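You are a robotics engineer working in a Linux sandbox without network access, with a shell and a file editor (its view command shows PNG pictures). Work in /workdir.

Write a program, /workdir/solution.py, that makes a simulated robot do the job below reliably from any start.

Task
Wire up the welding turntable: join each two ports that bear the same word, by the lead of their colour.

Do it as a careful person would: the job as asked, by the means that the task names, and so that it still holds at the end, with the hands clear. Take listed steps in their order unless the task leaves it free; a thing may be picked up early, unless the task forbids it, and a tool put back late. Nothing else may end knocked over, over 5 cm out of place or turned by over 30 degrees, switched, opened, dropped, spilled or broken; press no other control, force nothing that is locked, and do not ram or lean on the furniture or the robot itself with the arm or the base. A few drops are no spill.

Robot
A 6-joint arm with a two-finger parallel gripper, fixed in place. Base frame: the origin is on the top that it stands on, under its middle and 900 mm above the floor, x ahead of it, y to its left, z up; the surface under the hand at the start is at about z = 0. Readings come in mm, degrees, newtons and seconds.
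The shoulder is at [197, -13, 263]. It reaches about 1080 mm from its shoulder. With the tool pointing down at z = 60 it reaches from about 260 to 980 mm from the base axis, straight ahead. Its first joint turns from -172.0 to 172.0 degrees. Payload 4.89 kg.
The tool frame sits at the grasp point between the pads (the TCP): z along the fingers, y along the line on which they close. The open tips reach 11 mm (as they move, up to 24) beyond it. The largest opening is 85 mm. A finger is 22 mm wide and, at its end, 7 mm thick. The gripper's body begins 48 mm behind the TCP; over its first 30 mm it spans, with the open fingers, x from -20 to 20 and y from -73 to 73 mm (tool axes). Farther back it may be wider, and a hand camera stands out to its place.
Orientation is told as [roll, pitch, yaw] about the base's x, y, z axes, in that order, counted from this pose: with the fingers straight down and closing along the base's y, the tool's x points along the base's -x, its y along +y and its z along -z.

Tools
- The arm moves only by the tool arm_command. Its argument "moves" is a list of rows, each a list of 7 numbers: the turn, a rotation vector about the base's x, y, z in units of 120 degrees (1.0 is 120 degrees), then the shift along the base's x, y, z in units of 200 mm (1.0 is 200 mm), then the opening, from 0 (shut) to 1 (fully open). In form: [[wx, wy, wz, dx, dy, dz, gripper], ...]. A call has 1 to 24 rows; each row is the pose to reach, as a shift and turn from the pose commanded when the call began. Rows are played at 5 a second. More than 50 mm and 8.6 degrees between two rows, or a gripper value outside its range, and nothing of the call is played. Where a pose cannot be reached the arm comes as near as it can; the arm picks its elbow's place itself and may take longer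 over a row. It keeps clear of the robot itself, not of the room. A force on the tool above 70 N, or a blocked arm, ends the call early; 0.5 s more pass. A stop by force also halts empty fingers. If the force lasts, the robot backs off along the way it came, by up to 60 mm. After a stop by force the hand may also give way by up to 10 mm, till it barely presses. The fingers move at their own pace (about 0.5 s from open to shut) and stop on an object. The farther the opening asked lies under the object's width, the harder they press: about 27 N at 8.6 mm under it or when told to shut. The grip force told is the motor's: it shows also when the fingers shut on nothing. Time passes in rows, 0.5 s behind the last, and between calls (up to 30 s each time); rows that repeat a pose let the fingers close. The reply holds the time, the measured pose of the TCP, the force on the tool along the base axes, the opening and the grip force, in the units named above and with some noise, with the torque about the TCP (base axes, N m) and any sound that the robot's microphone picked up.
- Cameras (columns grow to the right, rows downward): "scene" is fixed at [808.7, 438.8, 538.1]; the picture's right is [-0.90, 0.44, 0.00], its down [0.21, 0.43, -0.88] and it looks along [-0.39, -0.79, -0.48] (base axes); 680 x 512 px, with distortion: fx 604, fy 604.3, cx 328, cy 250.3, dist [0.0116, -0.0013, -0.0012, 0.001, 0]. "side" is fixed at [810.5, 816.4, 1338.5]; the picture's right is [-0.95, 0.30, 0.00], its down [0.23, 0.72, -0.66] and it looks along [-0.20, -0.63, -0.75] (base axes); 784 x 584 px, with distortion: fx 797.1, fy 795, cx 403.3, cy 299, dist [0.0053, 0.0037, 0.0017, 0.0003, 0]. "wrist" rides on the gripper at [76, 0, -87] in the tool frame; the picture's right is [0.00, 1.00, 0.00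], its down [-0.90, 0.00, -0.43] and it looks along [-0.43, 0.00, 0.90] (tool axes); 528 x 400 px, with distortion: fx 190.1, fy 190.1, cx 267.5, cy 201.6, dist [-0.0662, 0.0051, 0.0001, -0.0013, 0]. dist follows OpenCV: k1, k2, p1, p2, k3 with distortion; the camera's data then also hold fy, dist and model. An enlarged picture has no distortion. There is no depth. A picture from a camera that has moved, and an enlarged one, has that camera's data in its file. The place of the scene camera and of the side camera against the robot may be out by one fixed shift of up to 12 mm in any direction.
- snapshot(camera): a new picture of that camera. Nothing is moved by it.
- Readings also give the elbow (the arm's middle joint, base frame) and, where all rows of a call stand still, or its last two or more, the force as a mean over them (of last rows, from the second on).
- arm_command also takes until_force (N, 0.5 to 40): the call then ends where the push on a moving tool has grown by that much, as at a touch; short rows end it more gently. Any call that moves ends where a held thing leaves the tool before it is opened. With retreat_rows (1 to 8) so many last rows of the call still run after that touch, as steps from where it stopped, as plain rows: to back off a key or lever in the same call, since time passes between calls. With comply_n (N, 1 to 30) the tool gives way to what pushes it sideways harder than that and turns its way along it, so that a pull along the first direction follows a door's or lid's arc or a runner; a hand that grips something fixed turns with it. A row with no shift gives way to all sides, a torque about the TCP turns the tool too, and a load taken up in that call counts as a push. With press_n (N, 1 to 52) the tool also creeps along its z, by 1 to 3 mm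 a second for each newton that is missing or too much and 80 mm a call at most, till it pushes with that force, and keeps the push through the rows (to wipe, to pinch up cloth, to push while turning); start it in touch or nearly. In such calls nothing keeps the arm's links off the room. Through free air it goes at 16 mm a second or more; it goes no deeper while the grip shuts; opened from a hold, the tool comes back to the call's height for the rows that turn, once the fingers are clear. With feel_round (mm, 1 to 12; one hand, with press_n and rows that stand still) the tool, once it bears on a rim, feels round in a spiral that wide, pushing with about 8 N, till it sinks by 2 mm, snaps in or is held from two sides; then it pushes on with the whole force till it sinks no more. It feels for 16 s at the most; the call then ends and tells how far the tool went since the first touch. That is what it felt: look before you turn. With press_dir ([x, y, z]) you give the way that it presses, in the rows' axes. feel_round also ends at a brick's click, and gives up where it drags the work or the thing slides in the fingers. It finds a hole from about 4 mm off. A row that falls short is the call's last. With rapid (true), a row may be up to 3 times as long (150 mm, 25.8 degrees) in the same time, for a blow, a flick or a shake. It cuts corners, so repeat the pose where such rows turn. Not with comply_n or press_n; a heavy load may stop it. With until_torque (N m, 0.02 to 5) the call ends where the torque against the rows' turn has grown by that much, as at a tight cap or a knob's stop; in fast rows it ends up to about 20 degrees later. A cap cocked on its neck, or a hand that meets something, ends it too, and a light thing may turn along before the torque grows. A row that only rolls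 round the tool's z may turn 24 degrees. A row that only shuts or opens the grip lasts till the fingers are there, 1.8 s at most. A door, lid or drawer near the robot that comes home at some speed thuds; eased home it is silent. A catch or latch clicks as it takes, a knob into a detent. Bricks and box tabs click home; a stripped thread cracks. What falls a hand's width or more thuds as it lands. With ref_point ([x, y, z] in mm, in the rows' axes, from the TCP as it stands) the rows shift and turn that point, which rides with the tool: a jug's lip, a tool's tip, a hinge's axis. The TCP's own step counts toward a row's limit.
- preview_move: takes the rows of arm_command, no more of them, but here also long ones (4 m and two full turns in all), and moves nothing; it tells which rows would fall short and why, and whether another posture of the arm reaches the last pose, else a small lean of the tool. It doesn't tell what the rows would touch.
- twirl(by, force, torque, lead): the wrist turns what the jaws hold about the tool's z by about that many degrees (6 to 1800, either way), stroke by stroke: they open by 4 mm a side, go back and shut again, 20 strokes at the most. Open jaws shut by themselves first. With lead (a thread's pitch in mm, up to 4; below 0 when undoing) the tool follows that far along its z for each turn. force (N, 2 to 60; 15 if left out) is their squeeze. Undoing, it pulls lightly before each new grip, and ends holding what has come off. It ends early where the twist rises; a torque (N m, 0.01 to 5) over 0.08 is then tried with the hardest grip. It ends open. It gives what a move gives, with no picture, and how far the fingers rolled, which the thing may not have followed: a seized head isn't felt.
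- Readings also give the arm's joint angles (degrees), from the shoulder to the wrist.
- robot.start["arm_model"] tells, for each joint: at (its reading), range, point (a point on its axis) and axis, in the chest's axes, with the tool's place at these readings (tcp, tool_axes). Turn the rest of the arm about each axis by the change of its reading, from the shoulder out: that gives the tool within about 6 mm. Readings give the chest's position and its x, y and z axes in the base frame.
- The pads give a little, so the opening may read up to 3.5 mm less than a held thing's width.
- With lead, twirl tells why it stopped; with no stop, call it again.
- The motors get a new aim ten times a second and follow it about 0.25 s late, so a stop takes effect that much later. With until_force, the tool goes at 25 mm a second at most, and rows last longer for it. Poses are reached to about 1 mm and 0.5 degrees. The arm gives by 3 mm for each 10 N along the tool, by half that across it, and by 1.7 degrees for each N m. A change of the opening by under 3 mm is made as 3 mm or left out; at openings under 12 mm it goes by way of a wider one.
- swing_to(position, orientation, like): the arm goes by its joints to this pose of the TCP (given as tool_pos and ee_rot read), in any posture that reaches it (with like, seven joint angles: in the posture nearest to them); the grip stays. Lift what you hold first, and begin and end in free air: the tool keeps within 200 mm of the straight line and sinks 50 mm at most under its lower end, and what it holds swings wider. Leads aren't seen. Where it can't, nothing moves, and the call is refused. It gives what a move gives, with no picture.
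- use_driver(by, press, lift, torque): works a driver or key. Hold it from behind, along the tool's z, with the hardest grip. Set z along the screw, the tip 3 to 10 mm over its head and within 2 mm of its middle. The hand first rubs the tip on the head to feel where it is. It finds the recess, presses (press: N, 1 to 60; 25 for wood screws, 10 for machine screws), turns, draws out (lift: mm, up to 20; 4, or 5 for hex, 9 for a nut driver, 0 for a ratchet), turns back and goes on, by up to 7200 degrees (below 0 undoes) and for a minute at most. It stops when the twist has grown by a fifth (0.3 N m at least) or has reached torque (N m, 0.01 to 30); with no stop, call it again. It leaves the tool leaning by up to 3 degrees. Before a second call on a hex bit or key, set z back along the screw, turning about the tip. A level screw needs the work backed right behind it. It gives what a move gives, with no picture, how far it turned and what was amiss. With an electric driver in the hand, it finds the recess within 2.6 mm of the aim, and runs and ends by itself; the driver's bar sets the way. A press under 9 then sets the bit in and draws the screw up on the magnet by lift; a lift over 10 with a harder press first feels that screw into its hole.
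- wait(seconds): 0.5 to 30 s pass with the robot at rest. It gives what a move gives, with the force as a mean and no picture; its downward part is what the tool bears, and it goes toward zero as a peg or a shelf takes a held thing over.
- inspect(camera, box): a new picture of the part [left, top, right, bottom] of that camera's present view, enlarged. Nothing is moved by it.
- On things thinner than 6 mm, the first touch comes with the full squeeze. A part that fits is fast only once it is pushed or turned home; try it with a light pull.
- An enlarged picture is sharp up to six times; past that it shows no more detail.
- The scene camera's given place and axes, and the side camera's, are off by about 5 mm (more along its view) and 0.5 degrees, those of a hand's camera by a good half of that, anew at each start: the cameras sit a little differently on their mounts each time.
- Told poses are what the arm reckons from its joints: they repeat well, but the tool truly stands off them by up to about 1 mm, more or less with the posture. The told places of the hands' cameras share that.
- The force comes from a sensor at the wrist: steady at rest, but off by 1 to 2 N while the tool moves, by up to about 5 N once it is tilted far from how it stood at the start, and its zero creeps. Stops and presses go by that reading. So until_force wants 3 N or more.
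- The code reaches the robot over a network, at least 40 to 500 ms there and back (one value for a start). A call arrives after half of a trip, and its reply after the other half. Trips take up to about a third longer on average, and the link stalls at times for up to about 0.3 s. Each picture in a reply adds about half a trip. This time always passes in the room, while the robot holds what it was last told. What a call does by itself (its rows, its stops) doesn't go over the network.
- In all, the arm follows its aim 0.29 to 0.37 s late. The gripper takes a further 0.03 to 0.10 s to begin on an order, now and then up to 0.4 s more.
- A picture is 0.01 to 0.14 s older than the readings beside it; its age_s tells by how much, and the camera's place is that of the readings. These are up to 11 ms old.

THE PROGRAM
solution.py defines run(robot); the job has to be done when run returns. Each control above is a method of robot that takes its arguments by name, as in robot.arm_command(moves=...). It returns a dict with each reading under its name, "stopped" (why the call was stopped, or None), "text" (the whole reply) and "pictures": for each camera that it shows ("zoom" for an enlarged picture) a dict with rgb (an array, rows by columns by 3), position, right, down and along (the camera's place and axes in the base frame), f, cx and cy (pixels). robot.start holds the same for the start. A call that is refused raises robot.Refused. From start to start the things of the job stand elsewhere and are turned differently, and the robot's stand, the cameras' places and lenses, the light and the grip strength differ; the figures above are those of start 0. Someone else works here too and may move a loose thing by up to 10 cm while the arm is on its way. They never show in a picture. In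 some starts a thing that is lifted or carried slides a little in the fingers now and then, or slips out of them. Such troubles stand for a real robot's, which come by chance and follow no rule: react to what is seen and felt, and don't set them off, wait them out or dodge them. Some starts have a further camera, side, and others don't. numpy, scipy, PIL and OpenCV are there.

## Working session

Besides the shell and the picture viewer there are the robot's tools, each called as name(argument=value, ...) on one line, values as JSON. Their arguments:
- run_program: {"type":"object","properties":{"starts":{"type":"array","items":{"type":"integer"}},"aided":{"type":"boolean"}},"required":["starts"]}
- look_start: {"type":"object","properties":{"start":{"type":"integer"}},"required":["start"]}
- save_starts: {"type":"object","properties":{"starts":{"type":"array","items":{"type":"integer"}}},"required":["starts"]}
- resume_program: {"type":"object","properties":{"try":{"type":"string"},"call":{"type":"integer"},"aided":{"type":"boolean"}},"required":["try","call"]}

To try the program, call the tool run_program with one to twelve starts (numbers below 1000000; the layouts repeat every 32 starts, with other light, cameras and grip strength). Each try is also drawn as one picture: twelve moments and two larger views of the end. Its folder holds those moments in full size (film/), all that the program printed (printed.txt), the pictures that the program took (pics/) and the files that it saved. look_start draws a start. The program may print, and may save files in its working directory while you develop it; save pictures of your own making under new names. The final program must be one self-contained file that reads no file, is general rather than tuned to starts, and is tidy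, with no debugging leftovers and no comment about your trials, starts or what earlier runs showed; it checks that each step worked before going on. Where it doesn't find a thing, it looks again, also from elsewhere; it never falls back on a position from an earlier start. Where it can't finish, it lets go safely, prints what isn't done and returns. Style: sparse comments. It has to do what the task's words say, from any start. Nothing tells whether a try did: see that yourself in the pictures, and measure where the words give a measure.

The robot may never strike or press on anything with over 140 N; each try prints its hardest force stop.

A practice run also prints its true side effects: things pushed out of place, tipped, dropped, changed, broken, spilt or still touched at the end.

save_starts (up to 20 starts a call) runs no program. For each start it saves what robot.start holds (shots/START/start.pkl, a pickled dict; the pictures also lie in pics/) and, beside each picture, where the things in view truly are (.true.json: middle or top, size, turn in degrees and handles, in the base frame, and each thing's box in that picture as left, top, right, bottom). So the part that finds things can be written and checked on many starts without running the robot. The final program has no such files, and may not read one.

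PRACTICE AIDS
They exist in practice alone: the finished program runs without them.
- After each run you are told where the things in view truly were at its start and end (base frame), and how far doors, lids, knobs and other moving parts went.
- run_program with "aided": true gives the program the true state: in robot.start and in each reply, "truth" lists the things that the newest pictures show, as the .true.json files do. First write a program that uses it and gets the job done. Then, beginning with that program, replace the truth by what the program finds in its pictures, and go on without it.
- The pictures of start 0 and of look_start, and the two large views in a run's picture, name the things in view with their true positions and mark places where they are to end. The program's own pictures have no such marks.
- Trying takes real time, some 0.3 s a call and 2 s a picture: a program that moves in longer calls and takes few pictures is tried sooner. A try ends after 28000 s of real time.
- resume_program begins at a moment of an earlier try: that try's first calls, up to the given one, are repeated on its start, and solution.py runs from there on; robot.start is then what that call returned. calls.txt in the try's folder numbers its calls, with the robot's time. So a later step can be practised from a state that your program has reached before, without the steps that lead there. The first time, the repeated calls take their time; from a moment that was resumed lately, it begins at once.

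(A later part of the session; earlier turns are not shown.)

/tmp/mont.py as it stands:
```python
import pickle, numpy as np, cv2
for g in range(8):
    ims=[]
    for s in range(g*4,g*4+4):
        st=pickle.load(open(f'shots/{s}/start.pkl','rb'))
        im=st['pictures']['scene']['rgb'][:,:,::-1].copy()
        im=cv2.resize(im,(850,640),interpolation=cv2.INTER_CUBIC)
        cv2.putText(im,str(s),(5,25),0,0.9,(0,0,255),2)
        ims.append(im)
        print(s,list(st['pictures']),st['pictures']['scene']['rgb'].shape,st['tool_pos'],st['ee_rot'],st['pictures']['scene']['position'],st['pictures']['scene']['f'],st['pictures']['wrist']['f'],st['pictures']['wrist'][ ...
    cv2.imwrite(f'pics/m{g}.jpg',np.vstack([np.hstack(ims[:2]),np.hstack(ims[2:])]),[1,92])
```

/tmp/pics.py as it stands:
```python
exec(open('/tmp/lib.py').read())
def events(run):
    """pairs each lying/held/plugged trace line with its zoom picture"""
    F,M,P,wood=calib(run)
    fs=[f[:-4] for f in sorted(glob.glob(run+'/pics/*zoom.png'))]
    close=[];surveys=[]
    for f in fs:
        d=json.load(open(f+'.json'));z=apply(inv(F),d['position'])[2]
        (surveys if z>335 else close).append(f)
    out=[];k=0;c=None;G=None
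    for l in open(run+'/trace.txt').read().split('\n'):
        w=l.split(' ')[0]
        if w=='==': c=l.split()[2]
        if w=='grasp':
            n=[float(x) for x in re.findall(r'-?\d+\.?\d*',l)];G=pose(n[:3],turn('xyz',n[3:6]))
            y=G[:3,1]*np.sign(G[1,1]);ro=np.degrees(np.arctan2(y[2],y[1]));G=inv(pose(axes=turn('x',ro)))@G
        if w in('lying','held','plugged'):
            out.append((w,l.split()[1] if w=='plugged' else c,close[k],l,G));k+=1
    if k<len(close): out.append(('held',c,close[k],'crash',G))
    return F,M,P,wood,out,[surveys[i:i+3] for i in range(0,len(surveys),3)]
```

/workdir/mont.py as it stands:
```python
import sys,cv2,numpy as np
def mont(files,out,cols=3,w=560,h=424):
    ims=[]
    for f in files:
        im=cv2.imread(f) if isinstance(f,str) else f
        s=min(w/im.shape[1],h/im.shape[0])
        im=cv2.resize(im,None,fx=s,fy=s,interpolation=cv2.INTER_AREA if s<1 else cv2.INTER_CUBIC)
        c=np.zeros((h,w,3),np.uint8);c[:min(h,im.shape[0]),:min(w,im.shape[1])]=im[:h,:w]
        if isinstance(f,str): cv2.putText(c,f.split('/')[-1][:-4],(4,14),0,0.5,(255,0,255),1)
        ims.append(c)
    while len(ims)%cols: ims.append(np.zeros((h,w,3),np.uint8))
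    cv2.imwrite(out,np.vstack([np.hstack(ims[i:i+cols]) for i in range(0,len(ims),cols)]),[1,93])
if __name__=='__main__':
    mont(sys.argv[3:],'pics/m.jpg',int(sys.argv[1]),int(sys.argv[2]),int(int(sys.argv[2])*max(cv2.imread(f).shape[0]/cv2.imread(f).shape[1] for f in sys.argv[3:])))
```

run_program(starts=[72,79,82,94,66,67,68,87,80])

```text
start 72: the program ran to its end; ended at 753 s after 372 calls; force stops 0; side effects: none; picture: runs/019_start72/film.png
truly, at the start (base frame, mm): red lead middle [345.0, 313.0, 3.0]; red plug middle [523.0, 307.0, 7.0], turned -92.0 degrees; red plug middle [166.0, 318.0, 7.0], turned -92.0 degrees; yellow lead middle [361.0, 197.0, 3.0]; yellow plug middle [546.0, 188.0, 7.0], turned -84.0 degrees; yellow plug middle [176.0, 233.0, 7.0], turned -99.0 degrees; blue lead middle [510.0, 346.0, 3.0]; blue plug middle [699.0, 334.0, 7.0], turned -94.0 degrees; blue plug middle [322.0, 359.0, 7.0], turned -94.0 degrees; green lead middle [451.0, 223.0, 5.0]; green plug middle [638.0, 222.0, 7.0], turned -101.0 degrees; green plug middle [276.0, 163.0, 8.0], turned -68.0 degrees; hammer middle [350.0, -120.0, 16.0], turned 0.0 degrees; fresh filter middle [850.0, 283.0, 43.0], turned 180.0 degrees; brass wing nut middle [947.0, 133.0, 91.0], turned 180.0 degrees
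truly, at the end (base frame, mm): red lead middle [610.0, 234.0, 28.0]; red plug middle [696.0, 144.0, 40.0], turned -179.0 degrees; red plug middle [536.0, 144.0, 40.0], turned 0.0 degrees; yellow lead middle [535.0, 236.0, 25.0]; yellow plug middle [609.0, 134.0, 40.0], turned -2.0 degrees; yellow plug middle [488.0, 134.0, 40.0], turned 0.0 degrees; blue lead middle [345.0, 241.0, 31.0]; blue plug middle [392.0, 134.0, 40.0], turned 180.0 degrees; blue plug middle [310.0, 134.0, 40.0], turned 0.0 degrees; green lead middle [331.0, 224.0, 24.0]; green plug middle [440.0, 134.0, 40.0], turned 180.0 degrees; green plug middle [230.0, 134.0, 40.0], turned 180.0 degrees; vice jaw middle [30.0, 390.0, 70.0], slid to 0.0 (shut 0.0, open 80.0); vice screw bar middle [30.0, 465.0, 46.0], turned to -0.0 degrees (shut 0.0, open 200.0); right workbench drawer middle [271.0, 205.0, -122.0], slid to 0.0 (shut 0.0, open 415.0)
truly, parts that move: right workbench drawer slides from 0 (shut) to 415 (open) mm: 0 at the start, 0 to 0 on the way, 0 at the end; vice jaw slides from 0 (shut) to 80 (open) mm: 0 at the start, 0 to 0 on the way, 0 at the end; vice screw bar turns from 0 (shut) to 200 (open) degrees: -0 at the start, -0 to -0 on the way, -0 at the end; left workbench drawer slides from 0 (shut) to 415 (open) mm: 0 at the start, 0 to 0 on the way, 0 at the end
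setbacks {('yellow', 1): 3, ('green', 0): 1} presses 0 gaps -0.04865413548364528 0.16132132649239744

start 79: the program ran to its end; ended at 635 s after 323 calls; force stops 0; side effects: none; picture: runs/019_start79/film.png
truly, at the start (base frame, mm): red lead middle [570.0, -152.0, 3.0]; red plug middle [694.0, -281.0, 7.0], turned -136.0 degrees; red plug middle [446.0, -23.0, 7.0], turned -136.0 degrees; yellow lead middle [423.0, -213.0, 5.0]; yellow plug middle [580.0, -312.0, 8.0], turned -119.0 degrees; yellow plug middle [282.0, -88.0, 8.0], turned -129.0 degrees; blue lead middle [552.0, -74.0, 3.0]; blue plug middle [682.0, -210.0, 7.0], turned -136.0 degrees; blue plug middle [421.0, 63.0, 7.0], turned -136.0 degrees; green lead middle [533.0, -320.0, 5.0]; green plug middle [685.0, -431.0, 7.0], turned -124.0 degrees; green plug middle [395.0, -191.0, 12.0], turned -128.0 degrees; vice jaw middle [333.0, 220.0, 70.0], slid to 0.0 (shut 0.0, open 80.0)
truly, at the end (base frame, mm): red lead middle [632.0, -301.0, 28.0]; red plug middle [630.0, -425.0, 40.0], turned 135.0 degrees; red plug middle [516.0, -312.0, 40.0], turned -44.0 degrees; yellow lead middle [528.0, -252.0, 22.0]; yellow plug middle [561.0, -371.0, 40.0], turned 149.0 degrees; yellow plug middle [475.0, -285.0, 40.0], turned -45.0 degrees; blue lead middle [450.0, -110.0, 27.0]; blue plug middle [407.0, -218.0, 40.0], turned 136.0 degrees; blue plug middle [349.0, -160.0, 40.0], turned -44.0 degrees; green lead middle [425.0, -132.0, 23.0]; green plug middle [441.0, -252.0, 40.0], turned 135.0 degrees; green plug middle [293.0, -103.0, 40.0], turned -45.0 degrees; vice jaw middle [333.0, 220.0, 70.0], slid to 0.0 (shut 0.0, open 80.0); vice screw bar middle [385.0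, 272.0, 46.0], turned to -0.0 degrees (shut 0.0, open 200.0); right workbench drawer middle [372.0, -82.0, -122.0], slid to 0.0 (shut 0.0, open 415.0)
truly, parts that move: vice jaw slides from 0 (shut) to 80 (open) mm: 0 at the start, 0 to 0 on the way, 0 at the end; right workbench drawer slides from 0 (shut) to 415 (open) mm: 0 at the start, 0 to 0 on the way, 0 at the end; left workbench drawer slides from 0 (shut) to 415 (open) mm: 0 at the start, 0 to 0 on the way, 0 at the end; vice screw bar turns from 0 (shut) to 200 (open) degrees: -0 at the start, -0 to -0 on the way, -0 at the end
setbacks {('green', 0): 1} presses 0 gaps -0.22597271316626055 0.10648099444068834

start 82: the program ran to its end; ended at 854 s after 382 calls; force stops 0; side effects: none; picture: runs/019_start82/film.png
truly, at the start (base frame, mm): red lead middle [497.0, 302.0, 3.0]; red plug middle [676.0, 303.0, 7.0], turned -90.0 degrees; red plug middle [318.0, 301.0, 7.0], turned -90.0 degrees; yellow lead middle [453.0, 192.0, 3.0]; yellow plug middle [642.0, 196.0, 7.0], turned -89.0 degrees; yellow plug middle [264.0, 188.0, 7.0], turned -89.0 degrees; blue lead middle [502.0, 354.0, 3.0]; blue plug middle [691.0, 364.0, 7.0], turned -87.0 degrees; blue plug middle [314.0, 345.0, 7.0], turned -87.0 degrees; green lead middle [349.0, 160.0, 3.0]; green plug middle [537.0, 145.0, 7.0], turned -95.0 degrees; green plug middle [160.0, 175.0, 7.0], turned -95.0 degrees; hammer middle [350.0, -120.0, 16.0], turned 0.0 degrees
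truly, at the end (base frame, mm): red lead middle [610.0, 235.0, 28.0]; red plug middle [696.0, 144.0, 40.0], turned -179.0 degrees; red plug middle [536.0, 144.0, 40.0], turned 0.0 degrees; yellow lead middle [543.0, 238.0, 25.0]; yellow plug middle [609.0, 134.0, 40.0], turned -177.0 degrees; yellow plug middle [488.0, 134.0, 40.0], turned 0.0 degrees; blue lead middle [345.0, 241.0, 31.0]; blue plug middle [392.0, 134.0, 40.0], turned -179.0 degrees; blue plug middle [310.0, 134.0, 40.0], turned 1.0 degrees; green lead middle [338.0, 224.0, 32.0]; green plug middle [440.0, 134.0, 40.0], turned 1.0 degrees; green plug middle [230.0, 134.0, 40.0], turned -1.0 degrees; vice jaw middle [30.0, 390.0, 70.0], slid to 0.0 (shut 0.0, open 80.0); vice screw bar middle [30.0, 465.0, 46.0], turned to -0.0 degrees (shut 0.0, open 200.0); right workbench drawer middle [271.0, 205.0, -122.0], slid to 0.0 (shut 0.0, open 415.0)
truly, parts that move: right workbench drawer slides from 0 (shut) to 415 (open) mm: 0 at the start, 0 to 0 on the way, 0 at the end; vice jaw slides from 0 (shut) to 80 (open) mm: 0 at the start, 0 to 0 on the way, 0 at the end; vice screw bar turns from 0 (shut) to 200 (open) degrees: -0 at the start, -0 to -0 on the way, -0 at the end; left workbench drawer slides from 0 (shut) to 415 (open) mm: 0 at the start, 0 to 0 on the way, 0 at the end
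setbacks {('green', 0): 3, ('green', 1): 3} presses 0 gaps -0.2037395058804421 0.06271239017799632

start 94: the program ran to its end; ended at 684 s after 327 calls; force stops 0; side effects: none; picture: runs/019_start94/film.png
truly, at the start (base frame, mm): red lead middle [347.0, 271.0, 5.0]; red plug middle [520.0, 317.0, 7.0], turned -77.0 degrees; red plug middle [172.0, 232.0, 7.0], turned -82.0 degrees; yellow lead middle [359.0, 167.0, 3.0]; yellow plug middle [548.0, 175.0, 7.0], turned -88.0 degrees; yellow plug middle [170.0, 159.0, 7.0], turned -88.0 degrees; blue lead middle [498.0, 335.0, 3.0]; blue plug middle [687.0, 319.0, 7.0], turned -94.0 degrees; blue plug middle [310.0, 348.0, 7.0], turned -94.0 degrees; green lead middle [441.0, 283.0, 3.0]; green plug middle [627.0, 275.0, 7.0], turned -86.0 degrees; green plug middle [254.0, 295.0, 7.0], turned -87.0 degrees; vice jaw middle [30.0, 390.0, 70.0], slid to 0.0 (shut 0.0, open 80.0); vice screw bar middle [30.0, 465.0, 46.0], turned to -0.0 degrees (shut 0.0, open 200.0)
truly, at the end (base frame, mm): red lead middle [606.0, 233.0, 29.0]; red plug middle [696.0, 144.0, 40.0], turned -179.0 degrees; red plug middle [536.0, 144.0, 40.0], turned 0.0 degrees; yellow lead middle [540.0, 238.0, 26.0]; yellow plug middle [609.0, 134.0, 40.0], turned -180.0 degrees; yellow plug middle [488.0, 134.0, 40.0], turned 0.0 degrees; blue lead middle [346.0, 240.0, 28.0]; blue plug middle [392.0, 134.0, 40.0], turned 180.0 degrees; blue plug middle [310.0, 134.0, 40.0], turned 0.0 degrees; green lead middle [331.0, 225.0, 28.0]; green plug middle [440.0, 134.0, 40.0], turned -180.0 degrees; green plug middle [230.0, 134.0, 40.0], turned 0.0 degrees; vice jaw middle [30.0, 390.0, 70.0], slid to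 0.0 (shut 0.0, open 80.0); vice screw bar middle [30.0, 465.0, 46.0], turned to -0.0 degrees (shut 0.0, open 200.0); right workbench drawer middle [271.0, 205.0, -122.0], slid to 0.0 (shut 0.0, open 415.0)
truly, parts that move: vice jaw slides from 0 (shut) to 80 (open) mm: 0 at the start, 0 to 0 on the way, 0 at the end; vice screw bar turns from 0 (shut) to 200 (open) degrees: -0 at the start, -0 to -0 on the way, -0 at the end; right workbench drawer slides from 0 (shut) to 415 (open) mm: 0 at the start, 0 to 0 on the way, 0 at the end; left workbench drawer slides from 0 (shut) to 415 (open) mm: 0 at the start, 0 to 0 on the way, 0 at the end
setbacks {('yellow', 0): 1} presses 0 gaps -0.246565945296777 0.2813883651978947

start 66: the program ran to its end; ended at 720 s after 356 calls; force stops 0; side effects: none; picture: runs/019_start66/film.png
truly, at the start (base frame, mm): red lead middle [511.0, -56.0, 3.0]; red plug middle [627.0, -191.0, 7.0], turned -139.0 degrees; red plug middle [395.0, 80.0, 7.0], turned -139.0 degrees; yellow lead middle [466.0, -225.0, 3.0]; yellow plug middle [586.0, -371.0, 7.0], turned -141.0 degrees; yellow plug middle [346.0, -79.0, 7.0], turned -141.0 degrees; blue lead middle [644.0, -160.0, 3.0]; blue plug middle [758.0, -312.0, 7.0], turned -143.0 degrees; blue plug middle [531.0, -9.0, 7.0], turned -143.0 degrees; green lead middle [544.0, -168.0, 3.0]; green plug middle [665.0, -313.0, 7.0], turned -140.0 degrees; green plug middle [422.0, -23.0, 7.0], turned -140.0 degrees; hammer middle [198.0, -368.0, 16.0], turned -45.0 degrees
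truly, at the end (base frame, mm): red lead middle [633.0, -300.0, 31.0]; red plug middle [630.0, -425.0, 40.0], turned 136.0 degrees; red plug middle [516.0, -312.0, 40.0], turned -45.0 degrees; yellow lead middle [592.0, -254.0, 27.0]; yellow plug middle [561.0, -371.0, 40.0], turned 135.0 degrees; yellow plug middle [475.0, -285.0, 40.0], turned 135.0 degrees; blue lead middle [449.0, -109.0, 27.0]; blue plug middle [407.0, -218.0, 40.0], turned 135.0 degrees; blue plug middle [349.0, -160.0, 40.0], turned -44.0 degrees; green lead middle [428.0, -110.0, 28.0]; green plug middle [441.0, -252.0, 40.0], turned 135.0 degrees; green plug middle [293.0, -103.0, 40.0], turned -44.0 degrees; vice jaw middle [333.0, 220.0, 70.0], slid to 0.0 (shut 0.0, open 80.0); vice screw bar middle [385.0, 272.0, 46.0], turned to -0.0 degrees (shut 0.0, open 200.0); right workbench drawer middle [372.0, -82.0, -122.0], slid to 0.0 (shut 0.0, open 415.0)
truly, parts that move: right workbench drawer slides from 0 (shut) to 415 (open) mm: 0 at the start, 0 to 0 on the way, 0 at the end; left workbench drawer slides from 0 (shut) to 415 (open) mm: 0 at the start, 0 to 0 on the way, 0 at the end; vice jaw slides from 0 (shut) to 80 (open) mm: 0 at the start, 0 to 0 on the way, 0 at the end; vice screw bar turns from 0 (shut) to 200 (open) degrees: -0 at the start, -0 to -0 on the way, -0 at the end
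setbacks {('yellow', 0): 3} presses 0 gaps -0.12243012682801449 0.18673073725931028

start 67: the program ran to its end; ended at 1307 s after 555 calls; force stops 5, the hardest at 125 N; side effects: none; picture: runs/019_start67/film.png
truly, at the start (base frame, mm): red lead middle [591.0, -163.0, 3.0]; red plug middle [718.0, -288.0, 7.0], turned -134.0 degrees; red plug middle [463.0, -38.0, 7.0], turned -134.0 degrees; yellow lead middle [414.0, -172.0, 3.0]; yellow plug middle [531.0, -319.0, 7.0], turned -136.0 degrees; yellow plug middle [296.0, -27.0, 7.0], turned -134.0 degrees; blue lead middle [613.0, -103.0, 3.0]; blue plug middle [738.0, -245.0, 7.0], turned -139.0 degrees; blue plug middle [489.0, 39.0, 7.0], turned -139.0 degrees; green lead middle [509.0, -253.0, 5.0]; green plug middle [660.0, -366.0, 7.0], turned -126.0 degrees; green plug middle [352.0, -150.0, 8.0], turned -127.0 degrees; vice screw bar middle [385.0, 272.0, 46.0], turned to -0.0 degrees (shut 0.0, open 200.0); vice jaw middle [332.0, 219.0, 70.0], slid to 0.0 (shut 0.0, open 80.0)
truly, at the end (base frame, mm): red lead middle [632.0, -300.0, 32.0]; red plug middle [629.0, -426.0, 40.0], turned 136.0 degrees; red plug middle [516.0, -312.0, 40.0], turned -44.0 degrees; yellow lead middle [594.0, -257.0, 28.0]; yellow plug middle [561.0, -371.0, 40.0], turned 135.0 degrees; yellow plug middle [475.0, -286.0, 40.0], turned 135.0 degrees; blue lead middle [449.0, -108.0, 34.0]; blue plug middle [407.0, -218.0, 40.0], turned 135.0 degrees; blue plug middle [349.0, -160.0, 40.0], turned -45.0 degrees; green lead middle [437.0, -123.0, 34.0]; green plug middle [441.0, -252.0, 40.0], turned 135.0 degrees; green plug middle [293.0, -103.0, 40.0], turned -43.0 degrees;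 vice jaw middle [332.0, 219.0, 70.0], slid to 0.0 (shut 0.0, open 80.0); vice screw bar middle [385.0, 272.0, 46.0], turned to -0.0 degrees (shut 0.0, open 200.0); right workbench drawer middle [371.0, -83.0, -122.0], slid to 0.0 (shut 0.0, open 415.0)
truly, parts that move: vice screw bar turns from 0 (shut) to 200 (open) degrees: -0 at the start, -0 to -0 on the way, -0 at the end; vice jaw slides from 0 (shut) to 80 (open) mm: 0 at the start, 0 to 0 on the way, 0 at the end; right workbench drawer slides from 0 (shut) to 415 (open) mm: 0 at the start, 0 to 0 on the way, 0 at the end; left workbench drawer slides from 0 (shut) to 415 (open) mm: 0 at the start, 0 to 0 on the way, 0 at the end
setbacks {('yellow', 0): 3, ('yellow', 1): 3, ('green', 0): 4, ('green', 1): 3} presses 0 gaps -0.07046087667041098 0.3312262767945324

start 68: the program ran to its end; ended at 941 s after 431 calls; force stops 0; side effects: none; picture: runs/019_start68/film.png
truly, at the start (base frame, mm): red lead middle [519.0, -87.0, 3.0]; red plug middle [646.0, -212.0, 7.0], turned -134.0 degrees; red plug middle [391.0, 39.0, 7.0], turned -134.0 degrees; yellow lead middle [490.0, -233.0, 3.0]; yellow plug middle [604.0, -384.0, 7.0], turned -143.0 degrees; yellow plug middle [376.0, -82.0, 7.0], turned -143.0 degrees; blue lead middle [622.0, -158.0, 3.0]; blue plug middle [751.0, -296.0, 7.0], turned -137.0 degrees; blue plug middle [492.0, -20.0, 7.0], turned -137.0 degrees; green lead middle [582.0, -238.0, 3.0]; green plug middle [687.0, -394.0, 7.0], turned -146.0 degrees; green plug middle [476.0, -81.0, 7.0], turned -146.0 degrees; hammer middle [198.0, -368.0, 16.0], turned -45.0 degrees; right workbench drawer middle [372.0, -82.0, -122.0], slid to 0.0 (shut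 0.0, open 415.0)
truly, at the end (base frame, mm): red lead middle [625.0, -298.0, 24.0]; red plug middle [630.0, -425.0, 40.0], turned 136.0 degrees; red plug middle [516.0, -312.0, 40.0], turned -44.0 degrees; yellow lead middle [596.0, -266.0, 36.0]; yellow plug middle [561.0, -371.0, 40.0], turned 135.0 degrees; yellow plug middle [475.0, -286.0, 40.0], turned 135.0 degrees; blue lead middle [450.0, -110.0, 28.0]; blue plug middle [407.0, -218.0, 40.0], turned 135.0 degrees; blue plug middle [349.0, -160.0, 40.0], turned -44.0 degrees; green lead middle [428.0, -110.0, 28.0]; green plug middle [441.0, -252.0, 40.0], turned 136.0 degrees; green plug middle [293.0, -103.0, 40.0], turned -45.0 degrees; vice jaw middle [333.0, 220.0, 70.0], slid to 0.0 (shut 0.0, open 80.0); vice screw bar middle [385.0, 272.0, 46.0], turned to -0.0 degrees (shut 0.0, open 200.0); right workbench drawer middle [372.0, -82.0, -122.0], slid to 0.0 (shut 0.0, open 415.0)
truly, parts that move: right workbench drawer slides from 0 (shut) to 415 (open) mm: 0 at the start, 0 to 0 on the way, 0 at the end; left workbench drawer slides from 0 (shut) to 415 (open) mm: 0 at the start, 0 to 0 on the way, 0 at the end; vice jaw slides from 0 (shut) to 80 (open) mm: 0 at the start, 0 to 0 on the way, 0 at the end; vice screw bar turns from 0 (shut) to 200 (open) degrees: -0 at the start, -0 to -0 on the way, -0 at the end
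setbacks {('red', 0): 3, ('yellow', 0): 3} presses 1 gaps -0.21210297974916387 0.3374891417640664

start 87: the program ran to its end; ended at 976 s after 399 calls; force stops 0; side effects: none; picture: runs/019_start87/film.png
truly, at the start (base frame, mm): red lead middle [390.0, 276.0, 3.0]; red plug middle [569.0, 277.0, 7.0], turned -90.0 degrees; red plug middle [211.0, 274.0, 7.0], turned -90.0 degrees; yellow lead middle [514.0, 189.0, 3.0]; yellow plug middle [703.0, 188.0, 7.0], turned -90.0 degrees; yellow plug middle [325.0, 191.0, 7.0], turned -90.0 degrees; blue lead middle [495.0, 353.0, 3.0]; blue plug middle [684.0, 360.0, 7.0], turned -88.0 degrees; blue plug middle [306.0, 346.0, 7.0], turned -88.0 degrees; green lead middle [533.0, 291.0, 3.0]; green plug middle [721.0, 315.0, 7.0], turned -83.0 degrees; green plug middle [346.0, 266.0, 8.0], turned -84.0 degrees; hammer middle [400.0, -120.0, 16.0], turned 0.0 degrees
truly, at the end (base frame, mm): red lead middle [657.0, 232.0, 28.0]; red plug middle [745.0, 144.0, 40.0], turned -177.0 degrees; red plug middle [586.0, 144.0, 40.0], turned 0.0 degrees; yellow lead middle [587.0, 237.0, 25.0]; yellow plug middle [659.0, 134.0, 40.0], turned -179.0 degrees; yellow plug middle [538.0, 134.0, 40.0], turned 1.0 degrees; blue lead middle [395.0, 241.0, 30.0]; blue plug middle [442.0, 134.0, 40.0], turned -180.0 degrees; blue plug middle [360.0, 134.0, 40.0], turned 1.0 degrees; green lead middle [388.0, 226.0, 30.0]; green plug middle [490.0, 134.0, 40.0], turned 180.0 degrees; green plug middle [280.0, 134.0, 40.0], turned -180.0 degrees; vice jaw middle [80.0, 390.0, 70.0], slid to 0.0 (shut 0.0, open 80.0); vice screw bar middle [80.0, 465.0, 46.0], turned to -0.0 degrees (shut 0.0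, open 200.0); right workbench drawer middle [321.0, 205.0, -122.0], slid to 0.0 (shut 0.0, open 415.0)
truly, parts that move: right workbench drawer slides from 0 (shut) to 415 (open) mm: 0 at the start, 0 to 0 on the way, 0 at the end; left workbench drawer slides from 0 (shut) to 415 (open) mm: 0 at the start, 0 to 0 on the way, 0 at the end; vice jaw slides from 0 (shut) to 80 (open) mm: 0 at the start, 0 to 0 on the way, 0 at the end; vice screw bar turns from 0 (shut) to 200 (open) degrees: -0 at the start, -0 to -0 on the way, -0 at the end
setbacks {('red', 0): 1, ('red', 1): 3, ('green', 0): 1, ('green', 1): 1} presses 0 gaps -0.2602817585051007 0.17632249389755342

start 80: the program ran to its end; ended at 763 s after 376 calls; force stops 0; side effects: none; picture: runs/019_start80/film.png
truly, at the start (base frame, mm): red lead middle [533.0, 276.0, 5.0]; red plug middle [711.0, 291.0, 7.0], turned -89.0 degrees; red plug middle [360.0, 236.0, 8.0], turned -76.0 degrees; yellow lead middle [557.0, 221.0, 3.0]; yellow plug middle [746.0, 221.0, 7.0], turned -90.0 degrees; yellow plug middle [368.0, 221.0, 7.0], turned -88.0 degrees; blue lead middle [462.0, 354.0, 3.0]; blue plug middle [651.0, 338.0, 7.0], turned -95.0 degrees; blue plug middle [274.0, 370.0, 7.0], turned -95.0 degrees; green lead middle [391.0, 281.0, 3.0]; green plug middle [575.0, 241.0, 7.0], turned -102.0 degrees; green plug middle [206.0, 320.0, 7.0], turned -102.0 degrees; vice jaw middle [30.0, 390.0, 70.0], slid to 0.0 (shut 0.0, open 80.0)
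truly, at the end (base frame, mm): red lead middle [601.0, 231.0, 27.0]; red plug middle [696.0, 144.0, 40.0], turned -179.0 degrees; red plug middle [536.0, 144.0, 40.0], turned 179.0 degrees; yellow lead middle [562.0, 236.0, 28.0]; yellow plug middle [609.0, 134.0, 40.0], turned -180.0 degrees; yellow plug middle [488.0, 134.0, 40.0], turned 0.0 degrees; blue lead middle [346.0, 240.0, 27.0]; blue plug middle [392.0, 134.0, 40.0], turned -179.0 degrees; blue plug middle [310.0, 134.0, 40.0], turned 1.0 degrees; green lead middle [331.0, 225.0, 27.0]; green plug middle [440.0, 134.0, 40.0], turned -180.0 degrees; green plug middle [230.0, 134.0, 40.0], turned 1.0 degrees; vice jaw middle [30.0, 390.0, 70.0], slid to 0.0 (shut 0.0, open 80.0); vice screw bar middle [30.0, 465.0, 46.0], turned to -0.0 degrees (shut 0.0, open 200.0); right workbench drawer middle [271.0, 205.0, -122.0], slid to 0.0 (shut 0.0, open 415.0)
truly, parts that move: vice jaw slides from 0 (shut) to 80 (open) mm: 0 at the start, 0 to 0 on the way, 0 at the end; right workbench drawer slides from 0 (shut) to 415 (open) mm: 0 at the start, 0 to 0 on the way, 0 at the end; left workbench drawer slides from 0 (shut) to 415 (open) mm: 0 at the start, 0 to 0 on the way, 0 at the end; vice screw bar turns from 0 (shut) to 200 (open) degrees: -0 at the start, -0 to -0 on the way, -0 at the end
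setbacks {('yellow', 1): 3, ('green', 0): 1} presses 0 gaps -0.39196692304312797 0.1950878476280174
```

```bash
cd /workdir; cp solution.py safe_v2_debug.py; ./sb.sh 018 40; ./sb.sh 019 72 79 82 94 66 67 68 87 80; grep -n -B4 -A2 "passed its limit" runs/019_start67/trace.txt | cut -c1-300 | head -60
```

```text
# 40 0:y0 @60,-87/-84 | 1:y1 @92,161/106 stop(110,144,26) blk stop(98,140,26) blk | 2:y1 @96,160/103 | 3:g1 @74,180/110 | 4:tug g0 @133,36 c4 put90,39 | 5:g0 @56,-2/-126 c3 back | 6:r0 @178,-75/-92 | 7:r1 @216,43/76 | 8:b1 @231,149/86 | 9:b0 @223,-110/-75 round212
   seats r0:-0.4/-0/0.82 y0:-0.4/-0/0.79 r1:-0.6/0/0.81 y1:-0.2/0/0.83 g0:-0.2/0/0.82 b0:-0.1/-0/0.83 b1:-0.1/0/0.83 g1:-0.3/-0/0.83
# 72 0:y0 @60,-90/-84 | 1:y1 @90,156/105 stop(108,139,26) blk stop(121,142,26) blk | 2:y1 @117,160/95 stop(131,140,26) blk stop(144,141,26) blk | 3:tug y1 @138,112 c12 stop(138,112,25) blk stop(151,111,25) blk | 4:y1 @149,157/86 | 5:g1 @138,188/89 | 6:tug g0 @132,16 c3 put90,36 | 7:g0 @57,4/-133 back | 8:r0 @178,-78/-93 | 9:r1 @217,40/75 | 10:b1 @231,146/86 | 11:b0 @223,-114/-75 round212
   seats r0:-0.4/0/0.84 y0:-0.6/0/0.75 r1:-0.4/0/0.82 y1:-0.5/0/0.83 g0:-0.2/-0/0.83 b0:-0.2/-0/0.84 b1:-0.3/0/0.84 g1:-0.2/-0/0.84
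# 79 0:y0 @63,-121/-69 | 1:y1 @48,141/123 | 2:g1 @106,36/117 | 3:g0 @154,-84/-84 c4 stop(164,-59,27) blk stop(177,-58,27) blk | 4:g0 @177,-67/-57 c3 round193 | 5:r0 @163,-187/-107 | 6:r1 @194,46/83 | 7:b1 @214,267/89 | 8:b0 @211,-115/-78 round202
   seats r0:0.4/-0/0.81 y0:0.2/1/0.70 r1:0.2/1/0.76 y1:0.2/0/0.80 g0:0.1/-0/0.76 b0:-0.2/-0/0.82 b1:-0.0/0/0.82 g1:-0.0/-1/0.82
# 82 0:y0 @67,-185/-89 | 1:y1 @96,133/116 | 2:g1 | 3:g1 | 4:roll stop(19,-66,32) | 5:roll stop(22,-68,32) stop(58,-69,36) | 6:tug g0 @57,31 c6 put90,37 | 7:r0 @175,-229/-90 | 8:r1 @190,51/83 | 9:g0 @82,38/-80 | 10:tug g1 @140,253 c0 put150,251 | 11:g1 @142,254/117 | 12:b1 @217,155/93 | 13:b0 @242,-101/-70 round226
   seats r0:-0.2/-0/0.84 y0:-0.4/-0/0.78 r1:-0.3/0/0.83 y1:-0.0/0/0.83 g0:-0.0/0/0.83 b0:-0.1/-0/0.84 b1:-0.2/0/0.84 g1:0.0/-0/0.84
# 94 0:y0 @47,-95/-88 c5 put90,-125 | 1:y0 @91,-126/-88 | 2:y1 @93,138/116 | 3:r0 @194,-77/-76 c3 stop(189,-56,26) blk back | 4:r1 @144,62/96 round206 | 5:g1 @167,212/92 | 6:g0 @185,-50/-86 | 7:b1 @221,155/86 | 8:b0 @211,-121/-78 round206
   seats r0:0.6/-0/0.84 y0:0.4/-0/0.83 r1:0.6/0/0.83 y1:0.2/0/0.84 g0:0.3/0/0.84 b0:-0.1/-0/0.84 b1:0.3/0/0.84 g1:-0.2/-0/0.84
# 66 0:roll stop(21,-157,32) | 1:y0 @38,-173/-96 c6 put90,-248 | 2:y1 @69,139/89 | 3:tug y0 @99,-246 c0 put105,-268 | 4:y0 @92,-264/-130 | 5:g1 @155,201/85 | 6:g0 @163,-51/-94 back | 7:r0 @178,-85/-95 | 8:r1 @218,39/74 | 9:b1 @241,134/82 | 10:b0 @216,-117/-77 round206
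   seats r0:-0.2/0/0.81 y0:-0.1/0/0.67 r1:-0.2/0/0.79 y1:-0.1/0/0.68 g0:-0.4/0/0.81 b0:-0.4/0/0.82 b1:-0.4/0/0.77 g1:-0.5/-0/0.81
# 67 0:roll stop(19,-83,32) | 1:roll stop(19,145,32) stop(51,145,36) | 2:y0 @36,-98/-95 c6 put120,-98 | 3:g1 @43,154/117 c7 stop(54,132,27) blk stop(43,126,33) stop(43,126,27) blk | 4:tug g1 @65,105 c10 put120,152 stop(120,98,27) | 5:g1 @120,152/90 | 6:g0 @102,-55/-115 stop(100,-28,27) blk stop(100,-28,27) blk | 7:g0 @92,-50/-107 stop(86,-26,26) blk stop(73,-22,26) blk | 8:tug g0 @126,112 c5 put150,3 | 9:tug g0 @137,71 c2 put135,-46 | 10:g0 @140,-47/-100 | 11:tug y0 @112,-92 c0 put90,-179 | 12:y0 @90,-181/-90 | 13:tug y1 @134,86 c2 stop(134,86,25) blk stop(121,83,25) blk | 14:y1 @129,141/97 c4 back stop(136,77,98) back stop(139,35,36) put135,21 stop(135,-2,36) FORCE FORCE FORCE FORCE POP FORCE | 15:g0 @122,-26/-139 | 16:r0 @177,-219/-90 | 17:r1 @189,49/85 | 18:tug y1 @161,44 c1 put195,55 | 19:y1 @183,67/109 | 20:b1 @245,198/86 | 21:b0 @228,-111/-74 round216
   seats r0:0.1/-0/0.83 y0:0.1/-0/0.82 r1:0.2/0/0.82 y1:0.0/-0/0.77 g0:0.1/0/0.83 b0:0.0/-0/0.84 b1:0.1/0/0.83 g1:0.4/0/0.82
# 68 0:g1 @151,126/79 | 1:g0 @158,-52/-92 | 2:roll stop(24,-174,32) | 3:y0 @40,-190/-97 c5 put90,-160 | 4:tug y0 @91,-114 c0 put105,-115 | 5:y0 @105,-116/-90 | 6:y1 @143,136/105 back | 7:r0 @179,-109/-89 c2 stop(166,-88,26) blk stop(153,-88,96) stop(153,-88,96) put210,-3 stop(215,17,96) | 8:tug r0 @176,2 c2 put135,16 | 9:tug r0 @158,51 c0 | 10:press y1 nosnap | 11:r0 @138,12/-118 | 12:r1 @194,52/80 | 13:b1 @206,158/89 | 14:b0 @213,-115/-78 round204
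   seats r0:-0.1/0/0.83 y0:0.2/0/0.78 r1:-0.3/0/0.81 y1:-0.5/-0/0.76 g0:-0.6/0/0.83 b0:-0.4/-0/0.83 b1:-0.4/0/0.83 g1:-0.6/-0/0.83
# 87 0:y0 @60,-197/-90 | 1:y1 @83,141/116 | 2:tug r0 @142,38 c4 put105,18 | 3:r0 @113,14/-102 | 4:r1 @169,68/82 c3 stop(178,44,27) blk stop(191,42,27) blk | 5:r1 @198,57/72 c4 stop(191,35,27) blk stop(179,39,27) blk | 6:tug r1 @134,-142 c7 put120,46 | 7:r1 @180,42/76 c3 | 8:g1 @118,208/97 put135,253 | 9:g1 @136,232/83 | 10:tug g0 @132,-2 c2 put150,28 | 11:g0 @147,-18/-110 back | 12:b1 @217,213/92 | 13:b0 @234,-106/-72 round221
   seats r0:0.4/2/0.84 y0:0.1/0/0.65 r1:-0.1/0/0.84 y1:0.1/0/0.84 g0:-0.0/0/0.84 b0:-0.3/-0/0.84 b1:0.0/0/0.84 g1:-0.2/-0/0.84
# 80 0:y0 @93,-292/-90 | 1:tug y1 @106,64 c7 stop(106,64,25) blk stop(95,57,25) blk | 2:y1 @69,117/121 c5 put90,27 | 3:r0 @163,-268/-89 | 4:r1 @125,74/99 | 5:tug y1 @68,-3 c1 put90,74 | 6:y1 @108,66/89 | 7:g1 @194,260/78 | 8:g0 @111,-67/-122 c4 back put150,13 | 9:g0 @145,2/-118 | 10:b1 @243,192/85 | 11:b0 @221,-116/-76 round210
   seats r0:-0.2/0/0.79 y0:-0.1/-0/0.82 r1:-0.2/0/0.83 y1:-0.5/-0/0.79 g0:-0.2/-0/0.84 b0:0.2/-0/0.84 b1:0.1/0/0.85 g1:0.2/-0/0.84
558-   t801 [135.6  53.7  27.3] az96 [  0. -21.] err [0.6 0.6 0.9] F [-2.1  4.5 -0.1] T [ 0.07 -0.03  0.  ] w 15.7 j7 4 {'until_force': 6} 
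559-   t803 [135.6  53.7  27.3] az96 [  0. -21.] err [0.1 0.6 0.4] F [-0.4  1.  -0.4] T [ 0.02 -0.09 -0.03] w 26.1 j7 4  
560-   t805 [135.6  53.9  67.4] az96 [  0. -21.] err [ 1.4 -1.1  1. ] F [-0.8  0.8 -1.8] T [ 0.08 -0.03 -0.05] w 26.4 j7 4  
561-   t807 [135.6  53.9 175. ] az96 [  0. -21.] err [-10.1   4.5 -20.4] F [-36.8  -0.3 -57.7] T [ 0.28 -0.25 -0.16] w 31.9 j7 4  
562:   t809 [176.4 190.1 273.6] az-180 [0. 0.] err [ -55.6 -129.5 -126.5] F [-18.7  -5.5 -30.9] T [ 0.12 -0.21 -0.04] w 36.0 j7 2  ['stops so far: 1, the hardest at 78 N', 'stopped in row 2: the force on the tool passed its limit at 78 N (the readings are from after the stop); the c']
563:   t810 [200.   0. 175.] az-180 [0. 0.] err [-63.4  53.1 -37.8] F [-18.2   9.  -21.4] T [ 0.31 -0.06 -0.21] w 36.5 j7 5  ['stops so far: 2, the hardest at 111 N', 'stopped in row 3: the force on the tool passed its limit at 111 N (the readings are from after the stop); the ']
564:   t812 [176.4 190.1 273.6] az-180 [0. 0.] err [ -48.6 -119.1 -131.3] F [-17.7  -9.9 -24.8] T [ 0.15 -0.12 -0.08] w 36.5 j7 -7  ['stops so far: 3, the hardest at 111 N', 'stopped in row 5: the force on the tool passed its limit at 90 N (the readings are from after the stop); the c']
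565-   t815 [127.8  71.  175. ] az111 [  2. -21.] err [ -6.9   0.8 -14.7] F [-31.5 -16.2 -58.4] T [ 0.36 -0.39 -0.15] w 31.9 j7 -8  ['stops so far: 3, the hardest at 111 N']
566:   t816 [176.4   0.1 273.6] az-180 [0. 0.] err [ -59.7   70.3 -121. ] F [-16.8 -10.5 -32.3] T [ 0.23 -0.23 -0.05] w 35.7 j7 -10  ['stops so far: 4, the hardest at 111 N', 'stopped in row 2: the force on the tool passed its limit at 78 N (the readings are from after the stop); the c']
567:   t817 [200.   0. 175.] az-180 [0. 0.] err [-22.5  23.5  -2.4] F [-0.8 -0.5 -0.3] T [ 0.02 -0.12 -0.05] w 31.3 j7 -4  ['heard: pop', 'stops so far: 5, the hardest at 125 N', 'stopped in row 3: the force on the tool passed its limit at 125 N (the readings are from after the stop); the ']
568-   t822 [176.4   0.1 273.6] az-180 [0. 0.] err [-37.1  30.8 -22.8] F [-0.1 -0.3 -0.6] T [ 0.04 -0.03 -0.03] w 26.1 j7 -78  ['stops so far: 5, the hardest at 125 N']
569-   t824 [ 176.4 -229.9  273.6] az-180 [0. 0.] err [-0.4 -0.2  0.1] F [-0.3 -0.4 -0.3] T [ 0.04 -0.01  0.  ] w 26.1 j7 -80  ['stops so far: 5, the hardest at 125 N']
```

```bash
cd /workdir; sed -n 520,560p runs/019_start67/trace.txt | grep -v "^   \(gap\|loose\|fits\)" | cut -c1-230; cat /tmp/chart.py | head -40; ls runs/019_start67/ runs/019_start67/film; grep -n -A6 "== take green 1" runs/019_start82/trace.txt | cut -c1-250 | head -20
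```

```text
   t750 [ 251.4 -309.9  273.6] az-180 [0. 0.] err [ 0.1  0.1 -0.5] F [-0.4  0.1 -0.4] T [-0.01 -0.05  0.  ] w 26.1 j7 -76  
   t752 [ 251.4 -109.9  273.6] az-180 [0. 0.] err [-0.1  0.3 -0.3] F [-0.3 -0.6 -0.3] T [ 0.08 -0.04  0.  ] w 26.1 j7 -71  
   t755 [251.4 110.1 273.6] az-180 [0. 0.] err [-0.1  0.4 -0.1] F [-0.6 -0.4 -0.2] T [ 0.06 -0.09 -0.01] w 26.1 j7 -62  
   t758 [251.4 250.1 273.6] az-180 [0. 0.] err [-0.   0.5 -0.3] F [-0.1 -0.6 -0.1] T [ 0.09 -0.02  0.  ] w 26.1 j7 -52  
   option red 0 13.0 (0.0, True) 
   option red 1 29.1 (0.0, True) 
   option yellow 1 5.8 (3.8, True) 
   option blue 0 41.1 (0.0, True) 
   option blue 1 19.3 (0.0, True) 
== take yellow 1
   t772 [132.7 118.  175. ] az88 [ -0. -21.] err [-0.4 -0.3  0.3] F [ 0.3  0.4 -0.5] T [-0.04  0.02  0.03] w 28.7 j7 11  
   t777 [132.7 118.  102.1] az88 [ -0. -21.] err [-0.1  0.2  0.2] F [-0.3  0.  -0.2] T [ 0.03 -0.06  0.  ] w 28.7 j7 11 {'until_force': 10} 
lying [128.9 140.8   7.5] [ 9.1 -0.1 96.6] 0.74 guess [133.5 141.    7.4] [ 0.  0. 88.]
grasp [-23.1   3.1  19.4] [170.3 -20.7   3.5] 29 True 3.7 0
   t779 [131.5 117.8 102.2] az97 [ -0. -21.] err [ 0.5 -0.8  0. ] F [-0.2  0.1 -0.3] T [ 0.01 -0.04 -0.03] w 28.7 j7 4 {'until_force': 10} 
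   t784 [131.5 117.8  27.2] az97 [ -0. -21.] err [-0.1  0.2  0.3] F [-0.1 -0.1 -0.3] T [ 0.05 -0.05 -0.02] w 28.7 j7 4 {'until_force': 6} 
   t785 [131.5 117.9  27.2] az97 [ -0. -21.] err [-0.1  0.2  0.4] F [-0.1  0.   0.1] T [ 0.01 -0.06  0.  ] w 15.7 j7 4  
back out [  5. -41.  -0.]
   t788 [136.3  76.7  36.1] az97 [ -0. -21.] err [ 0.1  0.5 -0.3] F [-0.6  1.1 -0.9] T [ 0.02 -0.06 -0.01] w 15.7 j7 4 {'until_force': 6} 
   t792 [136.3  76.7  97.6] az97 [ -0. -21.] err [-2.1 -0.4 -2.5] F [-3.8 -0.4 -3.1] T [ 0.06 -0.07 -0.07] w 15.7 j7 4 {'until_force': 6} ['stopped in row 3: the force on the tool changed by as much as was asked; the commanded pos
back out [  5. -41.   0.]
   t796 [138.9  35.   36.2] az97 [  0. -21.] err [-2.  23.2  0.1] F [-1.3  2.9 -0.6] T [ 0.05 -0.08 -0.02] w 15.7 j7 4 {'until_force': 6} ['stopped in row 3: the force on the tool changed by as much as was asked; the commanded pos
put down [135.   21.2  16.6] [ 0.  0. 90.]
   t800 [135.   -1.9  36.3] az90 [  0. -21.] err [ 0.6 55.7 -0.7] F [-1.8  3.9 -0.4] T [ 0.08 -0.03 -0.01] w 15.7 j7 4 {'until_force': 6} ['stopped in row 2: the force on the tool changed by as much as was asked; the commanded pos
   t801 [135.6  53.7  27.3] az96 [  0. -21.] err [0.6 0.6 0.9] F [-2.1  4.5 -0.1] T [ 0.07 -0.03  0.  ] w 15.7 j7 4 {'until_force': 6} 
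   t803 [135.6  53.7  27.3] az96 [  0. -21.] err [0.1 0.6 0.4] F [-0.4  1.  -0.4] T [ 0.02 -0.09 -0.03] w 26.1 j7 4  
   t805 [135.6  53.9  67.4] az96 [  0. -21.] err [ 1.4 -1.1  1. ] F [-0.8  0.8 -1.8] T [ 0.08 -0.03 -0.05] w 26.4 j7 4  
exec(open('/tmp/pics.py').read())
def chart(F,M,wood,fs):
    vs=[load(f,F,M,wood) for f in fs]
    near=np.argmin([np.abs(v.eye[1]-GRID[...,1]) for v in vs],0)
    im=np.zeros((*MAP_SIZE,3))
    for k,v in enumerate(vs): im[near==k]=v.sample(v.project(GRID))[near==k]
    return np.ascontiguousarray(im[90:450,90:930,::-1].astype(np.uint8))
if __name__=='__main__':
    ims=[]
    for a in sys.argv[1:]:
        r,s,ks=a.split(':');F,M,P,wood,E,S=events('runs/%s_start%s'%(r,s))
        for k in ks.split(','):
            n='/tmp/c%s_%s.png'%(s,k);cv2.imwrite(n,chart(F,M,wood,S[int(k)]));ims.append(n)
    os.system('python3 mont.py 2 800 '+' '.join(ims))
runs/019_start67/:
calls.txt
film
film.png
pics
printed.txt
solution.py
trace.txt

runs/019_start67/film:
00_0s.png
01_38s.png
02_79s.png
03_144s.png
04_220s.png
05_320s.png
06_440s.png
07_610s.png
08_800s.png
09_985s.png
10_1157s.png
11_1307s.png
142:== take green 1
143-   t215 [ 53.7 294.2 175. ] az-96 [-20.  -0.] err [ 11.8 -10.5   9.8] F [-0.4 -0.8 -0.6] T [ 0.1  -0.05 -0.02] w 20.0 j7 -128  ["out of reach, approached as far as the arm can: row 14 (row 14: the arm would meet the robot's body; short by "]
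144-   t218 [200.   0. 175.] az-96 [-20.  -0.] err [ 0.4 -0.3  0.3] F [-0.4 -0.7 -0.9] T [ 0.07 -0.04 -0.01] w 20.0 j7 -141  
145-   t220 [ 53.7 294.2 175. ] az-96 [-20.  -0.] err [ 4.6 -7.7  0.3] F [ 0.2 -0.6 -0.9] T [0.06 0.03 0.  ] w 20.0 j7 -134  ["out of reach, approached as far as the arm can: row 8 (row 8: the arm would meet the robot's body; short by 9."]
146-   t224 [176.4 190.  273.2] az-180 [0. 0.] err [-0.2 -0.2 -0.2] F [-0.1 -0.  -0.3] T [0. 0. 0.] w 19.6 j7 -56  
147-   t227 [176.4  -0.  273.2] az-180 [0. 0.] err [ 0.2  0.1 -0.3] F [-0.3 -0.2 -0.6] T [ 0.02 -0.02  0.01] w 20.0 j7 -69  
148-   t230 [ 176.4 -230.   273.2] az-180 [0. 0.] err [-0.2 -0.3 -0.1] F [-0.2 -0.2 -0.2] T [ 0.03 -0.01  0.  ] w 20.0 j7 -76  
--
163:== take green 1
164-   t240 [ 53.7 295.2 175. ] az84 [20. -0.] err [  4.  -19.5   3.1] F [-0.9 -1.2 -0.9] T [ 0.14 -0.1  -0.03] w 20.0 j7 41  ["out of reach, approached as far as the arm can: row 16 (row 16: the arm would meet the robot's body; short by "]
165-   t242 [200.   0. 175.] az84 [20. -0.] err [0.5 0.1 0.1] F [-0.5 -0.7 -0.9] T [ 0.06 -0.04 -0.01] w 20.0 j7 39  
166-   t245 [ 53.7 295.2 175. ] az84 [20. -0.] err [ 4.9 -8.8  0. ] F [-0.5 -0.7 -0.9] T [ 0.08 -0.05 -0.01] w 20.0 j7 46  ["out of reach, approached as far as the arm can: row 8 (row 8: the arm would meet the robot's body; short by 10"]
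167-   t246 [176.4 190.  273.2] az-180 [0. 0.] err [-116.7   95.2  -96.9] F [-0.8 -0.8 -0.8] T [ 0.08 -0.09 -0.02] w 20.0 j7 46  ["out of reach, approached as far as the arm can: row 1 (row 1: the arm would meet the robot's body; short by 10"]
168-   t251 [200.   0. 175.] az156 [ 5. -0.] err [-0.2 -0.1 -0.4] F [ 0.3 -0.4 -0.6] T [0.03 0.05 0.  ] w 20.0 j7 -40  
169-   t252 [200.   0. 175.] az-180 [0. 0.] err [-0.5  0.7 -0.4] F [ 0.  -1.3 -0.6] T [0.19 0.01 0.  ] w 19.6 j7 -66  
--
430:== take green 1
431-   t635 [151.5 233.8 175. ] az116 [  0. -21.] err [-0.2  0.2 -0.1] F [-0.7 -0.6 -0.1] T [ 0.07 -0.07 -0.03] w 29.5 j7 6  
432-   t639 [151.5 233.8 102.1] az116 [  0. -21.] err [0.  0.3 0.2] F [-0.2 -0.4 -0.6] T [0.09 0.   0.01] w 29.5 j7 6 {'until_force': 10} 
433-   fits [0.93]
```

```bash
cd /workdir; python3 /tmp/chart.py 019:67:6,8,10,11,13,14,15,16
```

```text
(no output)
```

```bash
cd /workdir; cat /tmp/pics.py; head -c 600 runs/019_start67/calls.txt; echo; grep -n "inspect" runs/019_start67/calls.txt | sed -n 1,12p | cut -c1-160; ls runs/019_start67/pics | wc -l; ls runs/019_start67/pics | head -20
```

```text
exec(open('/tmp/lib.py').read())
def events(run):
    """pairs each lying/held/plugged trace line with its zoom picture"""
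    F,M,P,wood=calib(run)
    fs=[f[:-4] for f in sorted(glob.glob(run+'/pics/*zoom.png'))]
    close=[];surveys=[]
    for f in fs:
        d=json.load(open(f+'.json'));z=apply(inv(F),d['position'])[2]
        (surveys if z>335 else close).append(f)
    out=[];k=0;c=None;G=None
    for l in open(run+'/trace.txt').read().split('\n'):
        w=l.split(' ')[0]
        if w=='==': c=l.split()[2]
        if w=='grasp':
            n=[float(x) for x in re.findall(r'-?\d+\.?\d*',l)];G=pose(n[:3],turn('xyz',n[3:6]))
            y=G[:3,1]*np.sign(G[1,1]);ro=np.degrees(np.arctan2(y[2],y[1]));G=inv(pose(axes=turn('x',ro)))@G
        if w in('lying','held','plugged'):
            out.append((w,l.split()[1] if w=='plugged' else c,close[k],l,G));k+=1
    if k<len(close): out.append(('held',c,close[k],'crash',G))
    return F,M,P,wood,out,[surveys[i:i+3] for i in range(0,len(surveys),3)]
1 5.1 s arm_command
2 7.3 s arm_command
3 7.7 s snapshot
4 9.9 s arm_command
5 12.7 s arm_command
6 13.0 s snapshot
7 14.6 s arm_command
8 16.6 s arm_command
9 19.5 s arm_command
10 19.8 s snapshot
11 21.3 s arm_command
12 23.3 s arm_command
13 26.2 s arm_command
14 26.5 s snapshot
15 28.1 s arm_command
16 32.7 s arm_command
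17 36.0 s arm_command
18 36.3 s snapshot
19 38.0 s arm_command
20 43.0 s arm_command
21 44.2 s arm_command
22 48.6 s arm_command
23 48.9 s snapshot
24 50.8 s arm_command
25 53.2 s arm_command
26 57.7 s arm_command
27 58.0 s snapshot
28 61.1 s arm_command
29 63.9 s arm_comm
30:30 64.2 s inspect
32:32 67.0 s inspect
34:34 69.6 s inspect
44:44 104.0 s inspect
46:46 106.9 s inspect
48:48 109.5 s inspect
58:58 144.2 s inspect
60:60 146.8 s inspect
62:62 149.7 s inspect
65:65 164.8 s inspect
70:70 174.9 s inspect
77:77 192.0 s inspect
248
000_scene.json
000_scene.png
000_side.json
000_side.png
000_wrist.json
000_wrist.png
004_wrist.json
004_wrist.png
008_wrist.json
008_wrist.png
013_wrist.json
013_wrist.png
018_wrist.json
018_wrist.png
023_wrist.json
023_wrist.png
030_wrist.json
030_wrist.png
036_wrist.json
036_wrist.png
```

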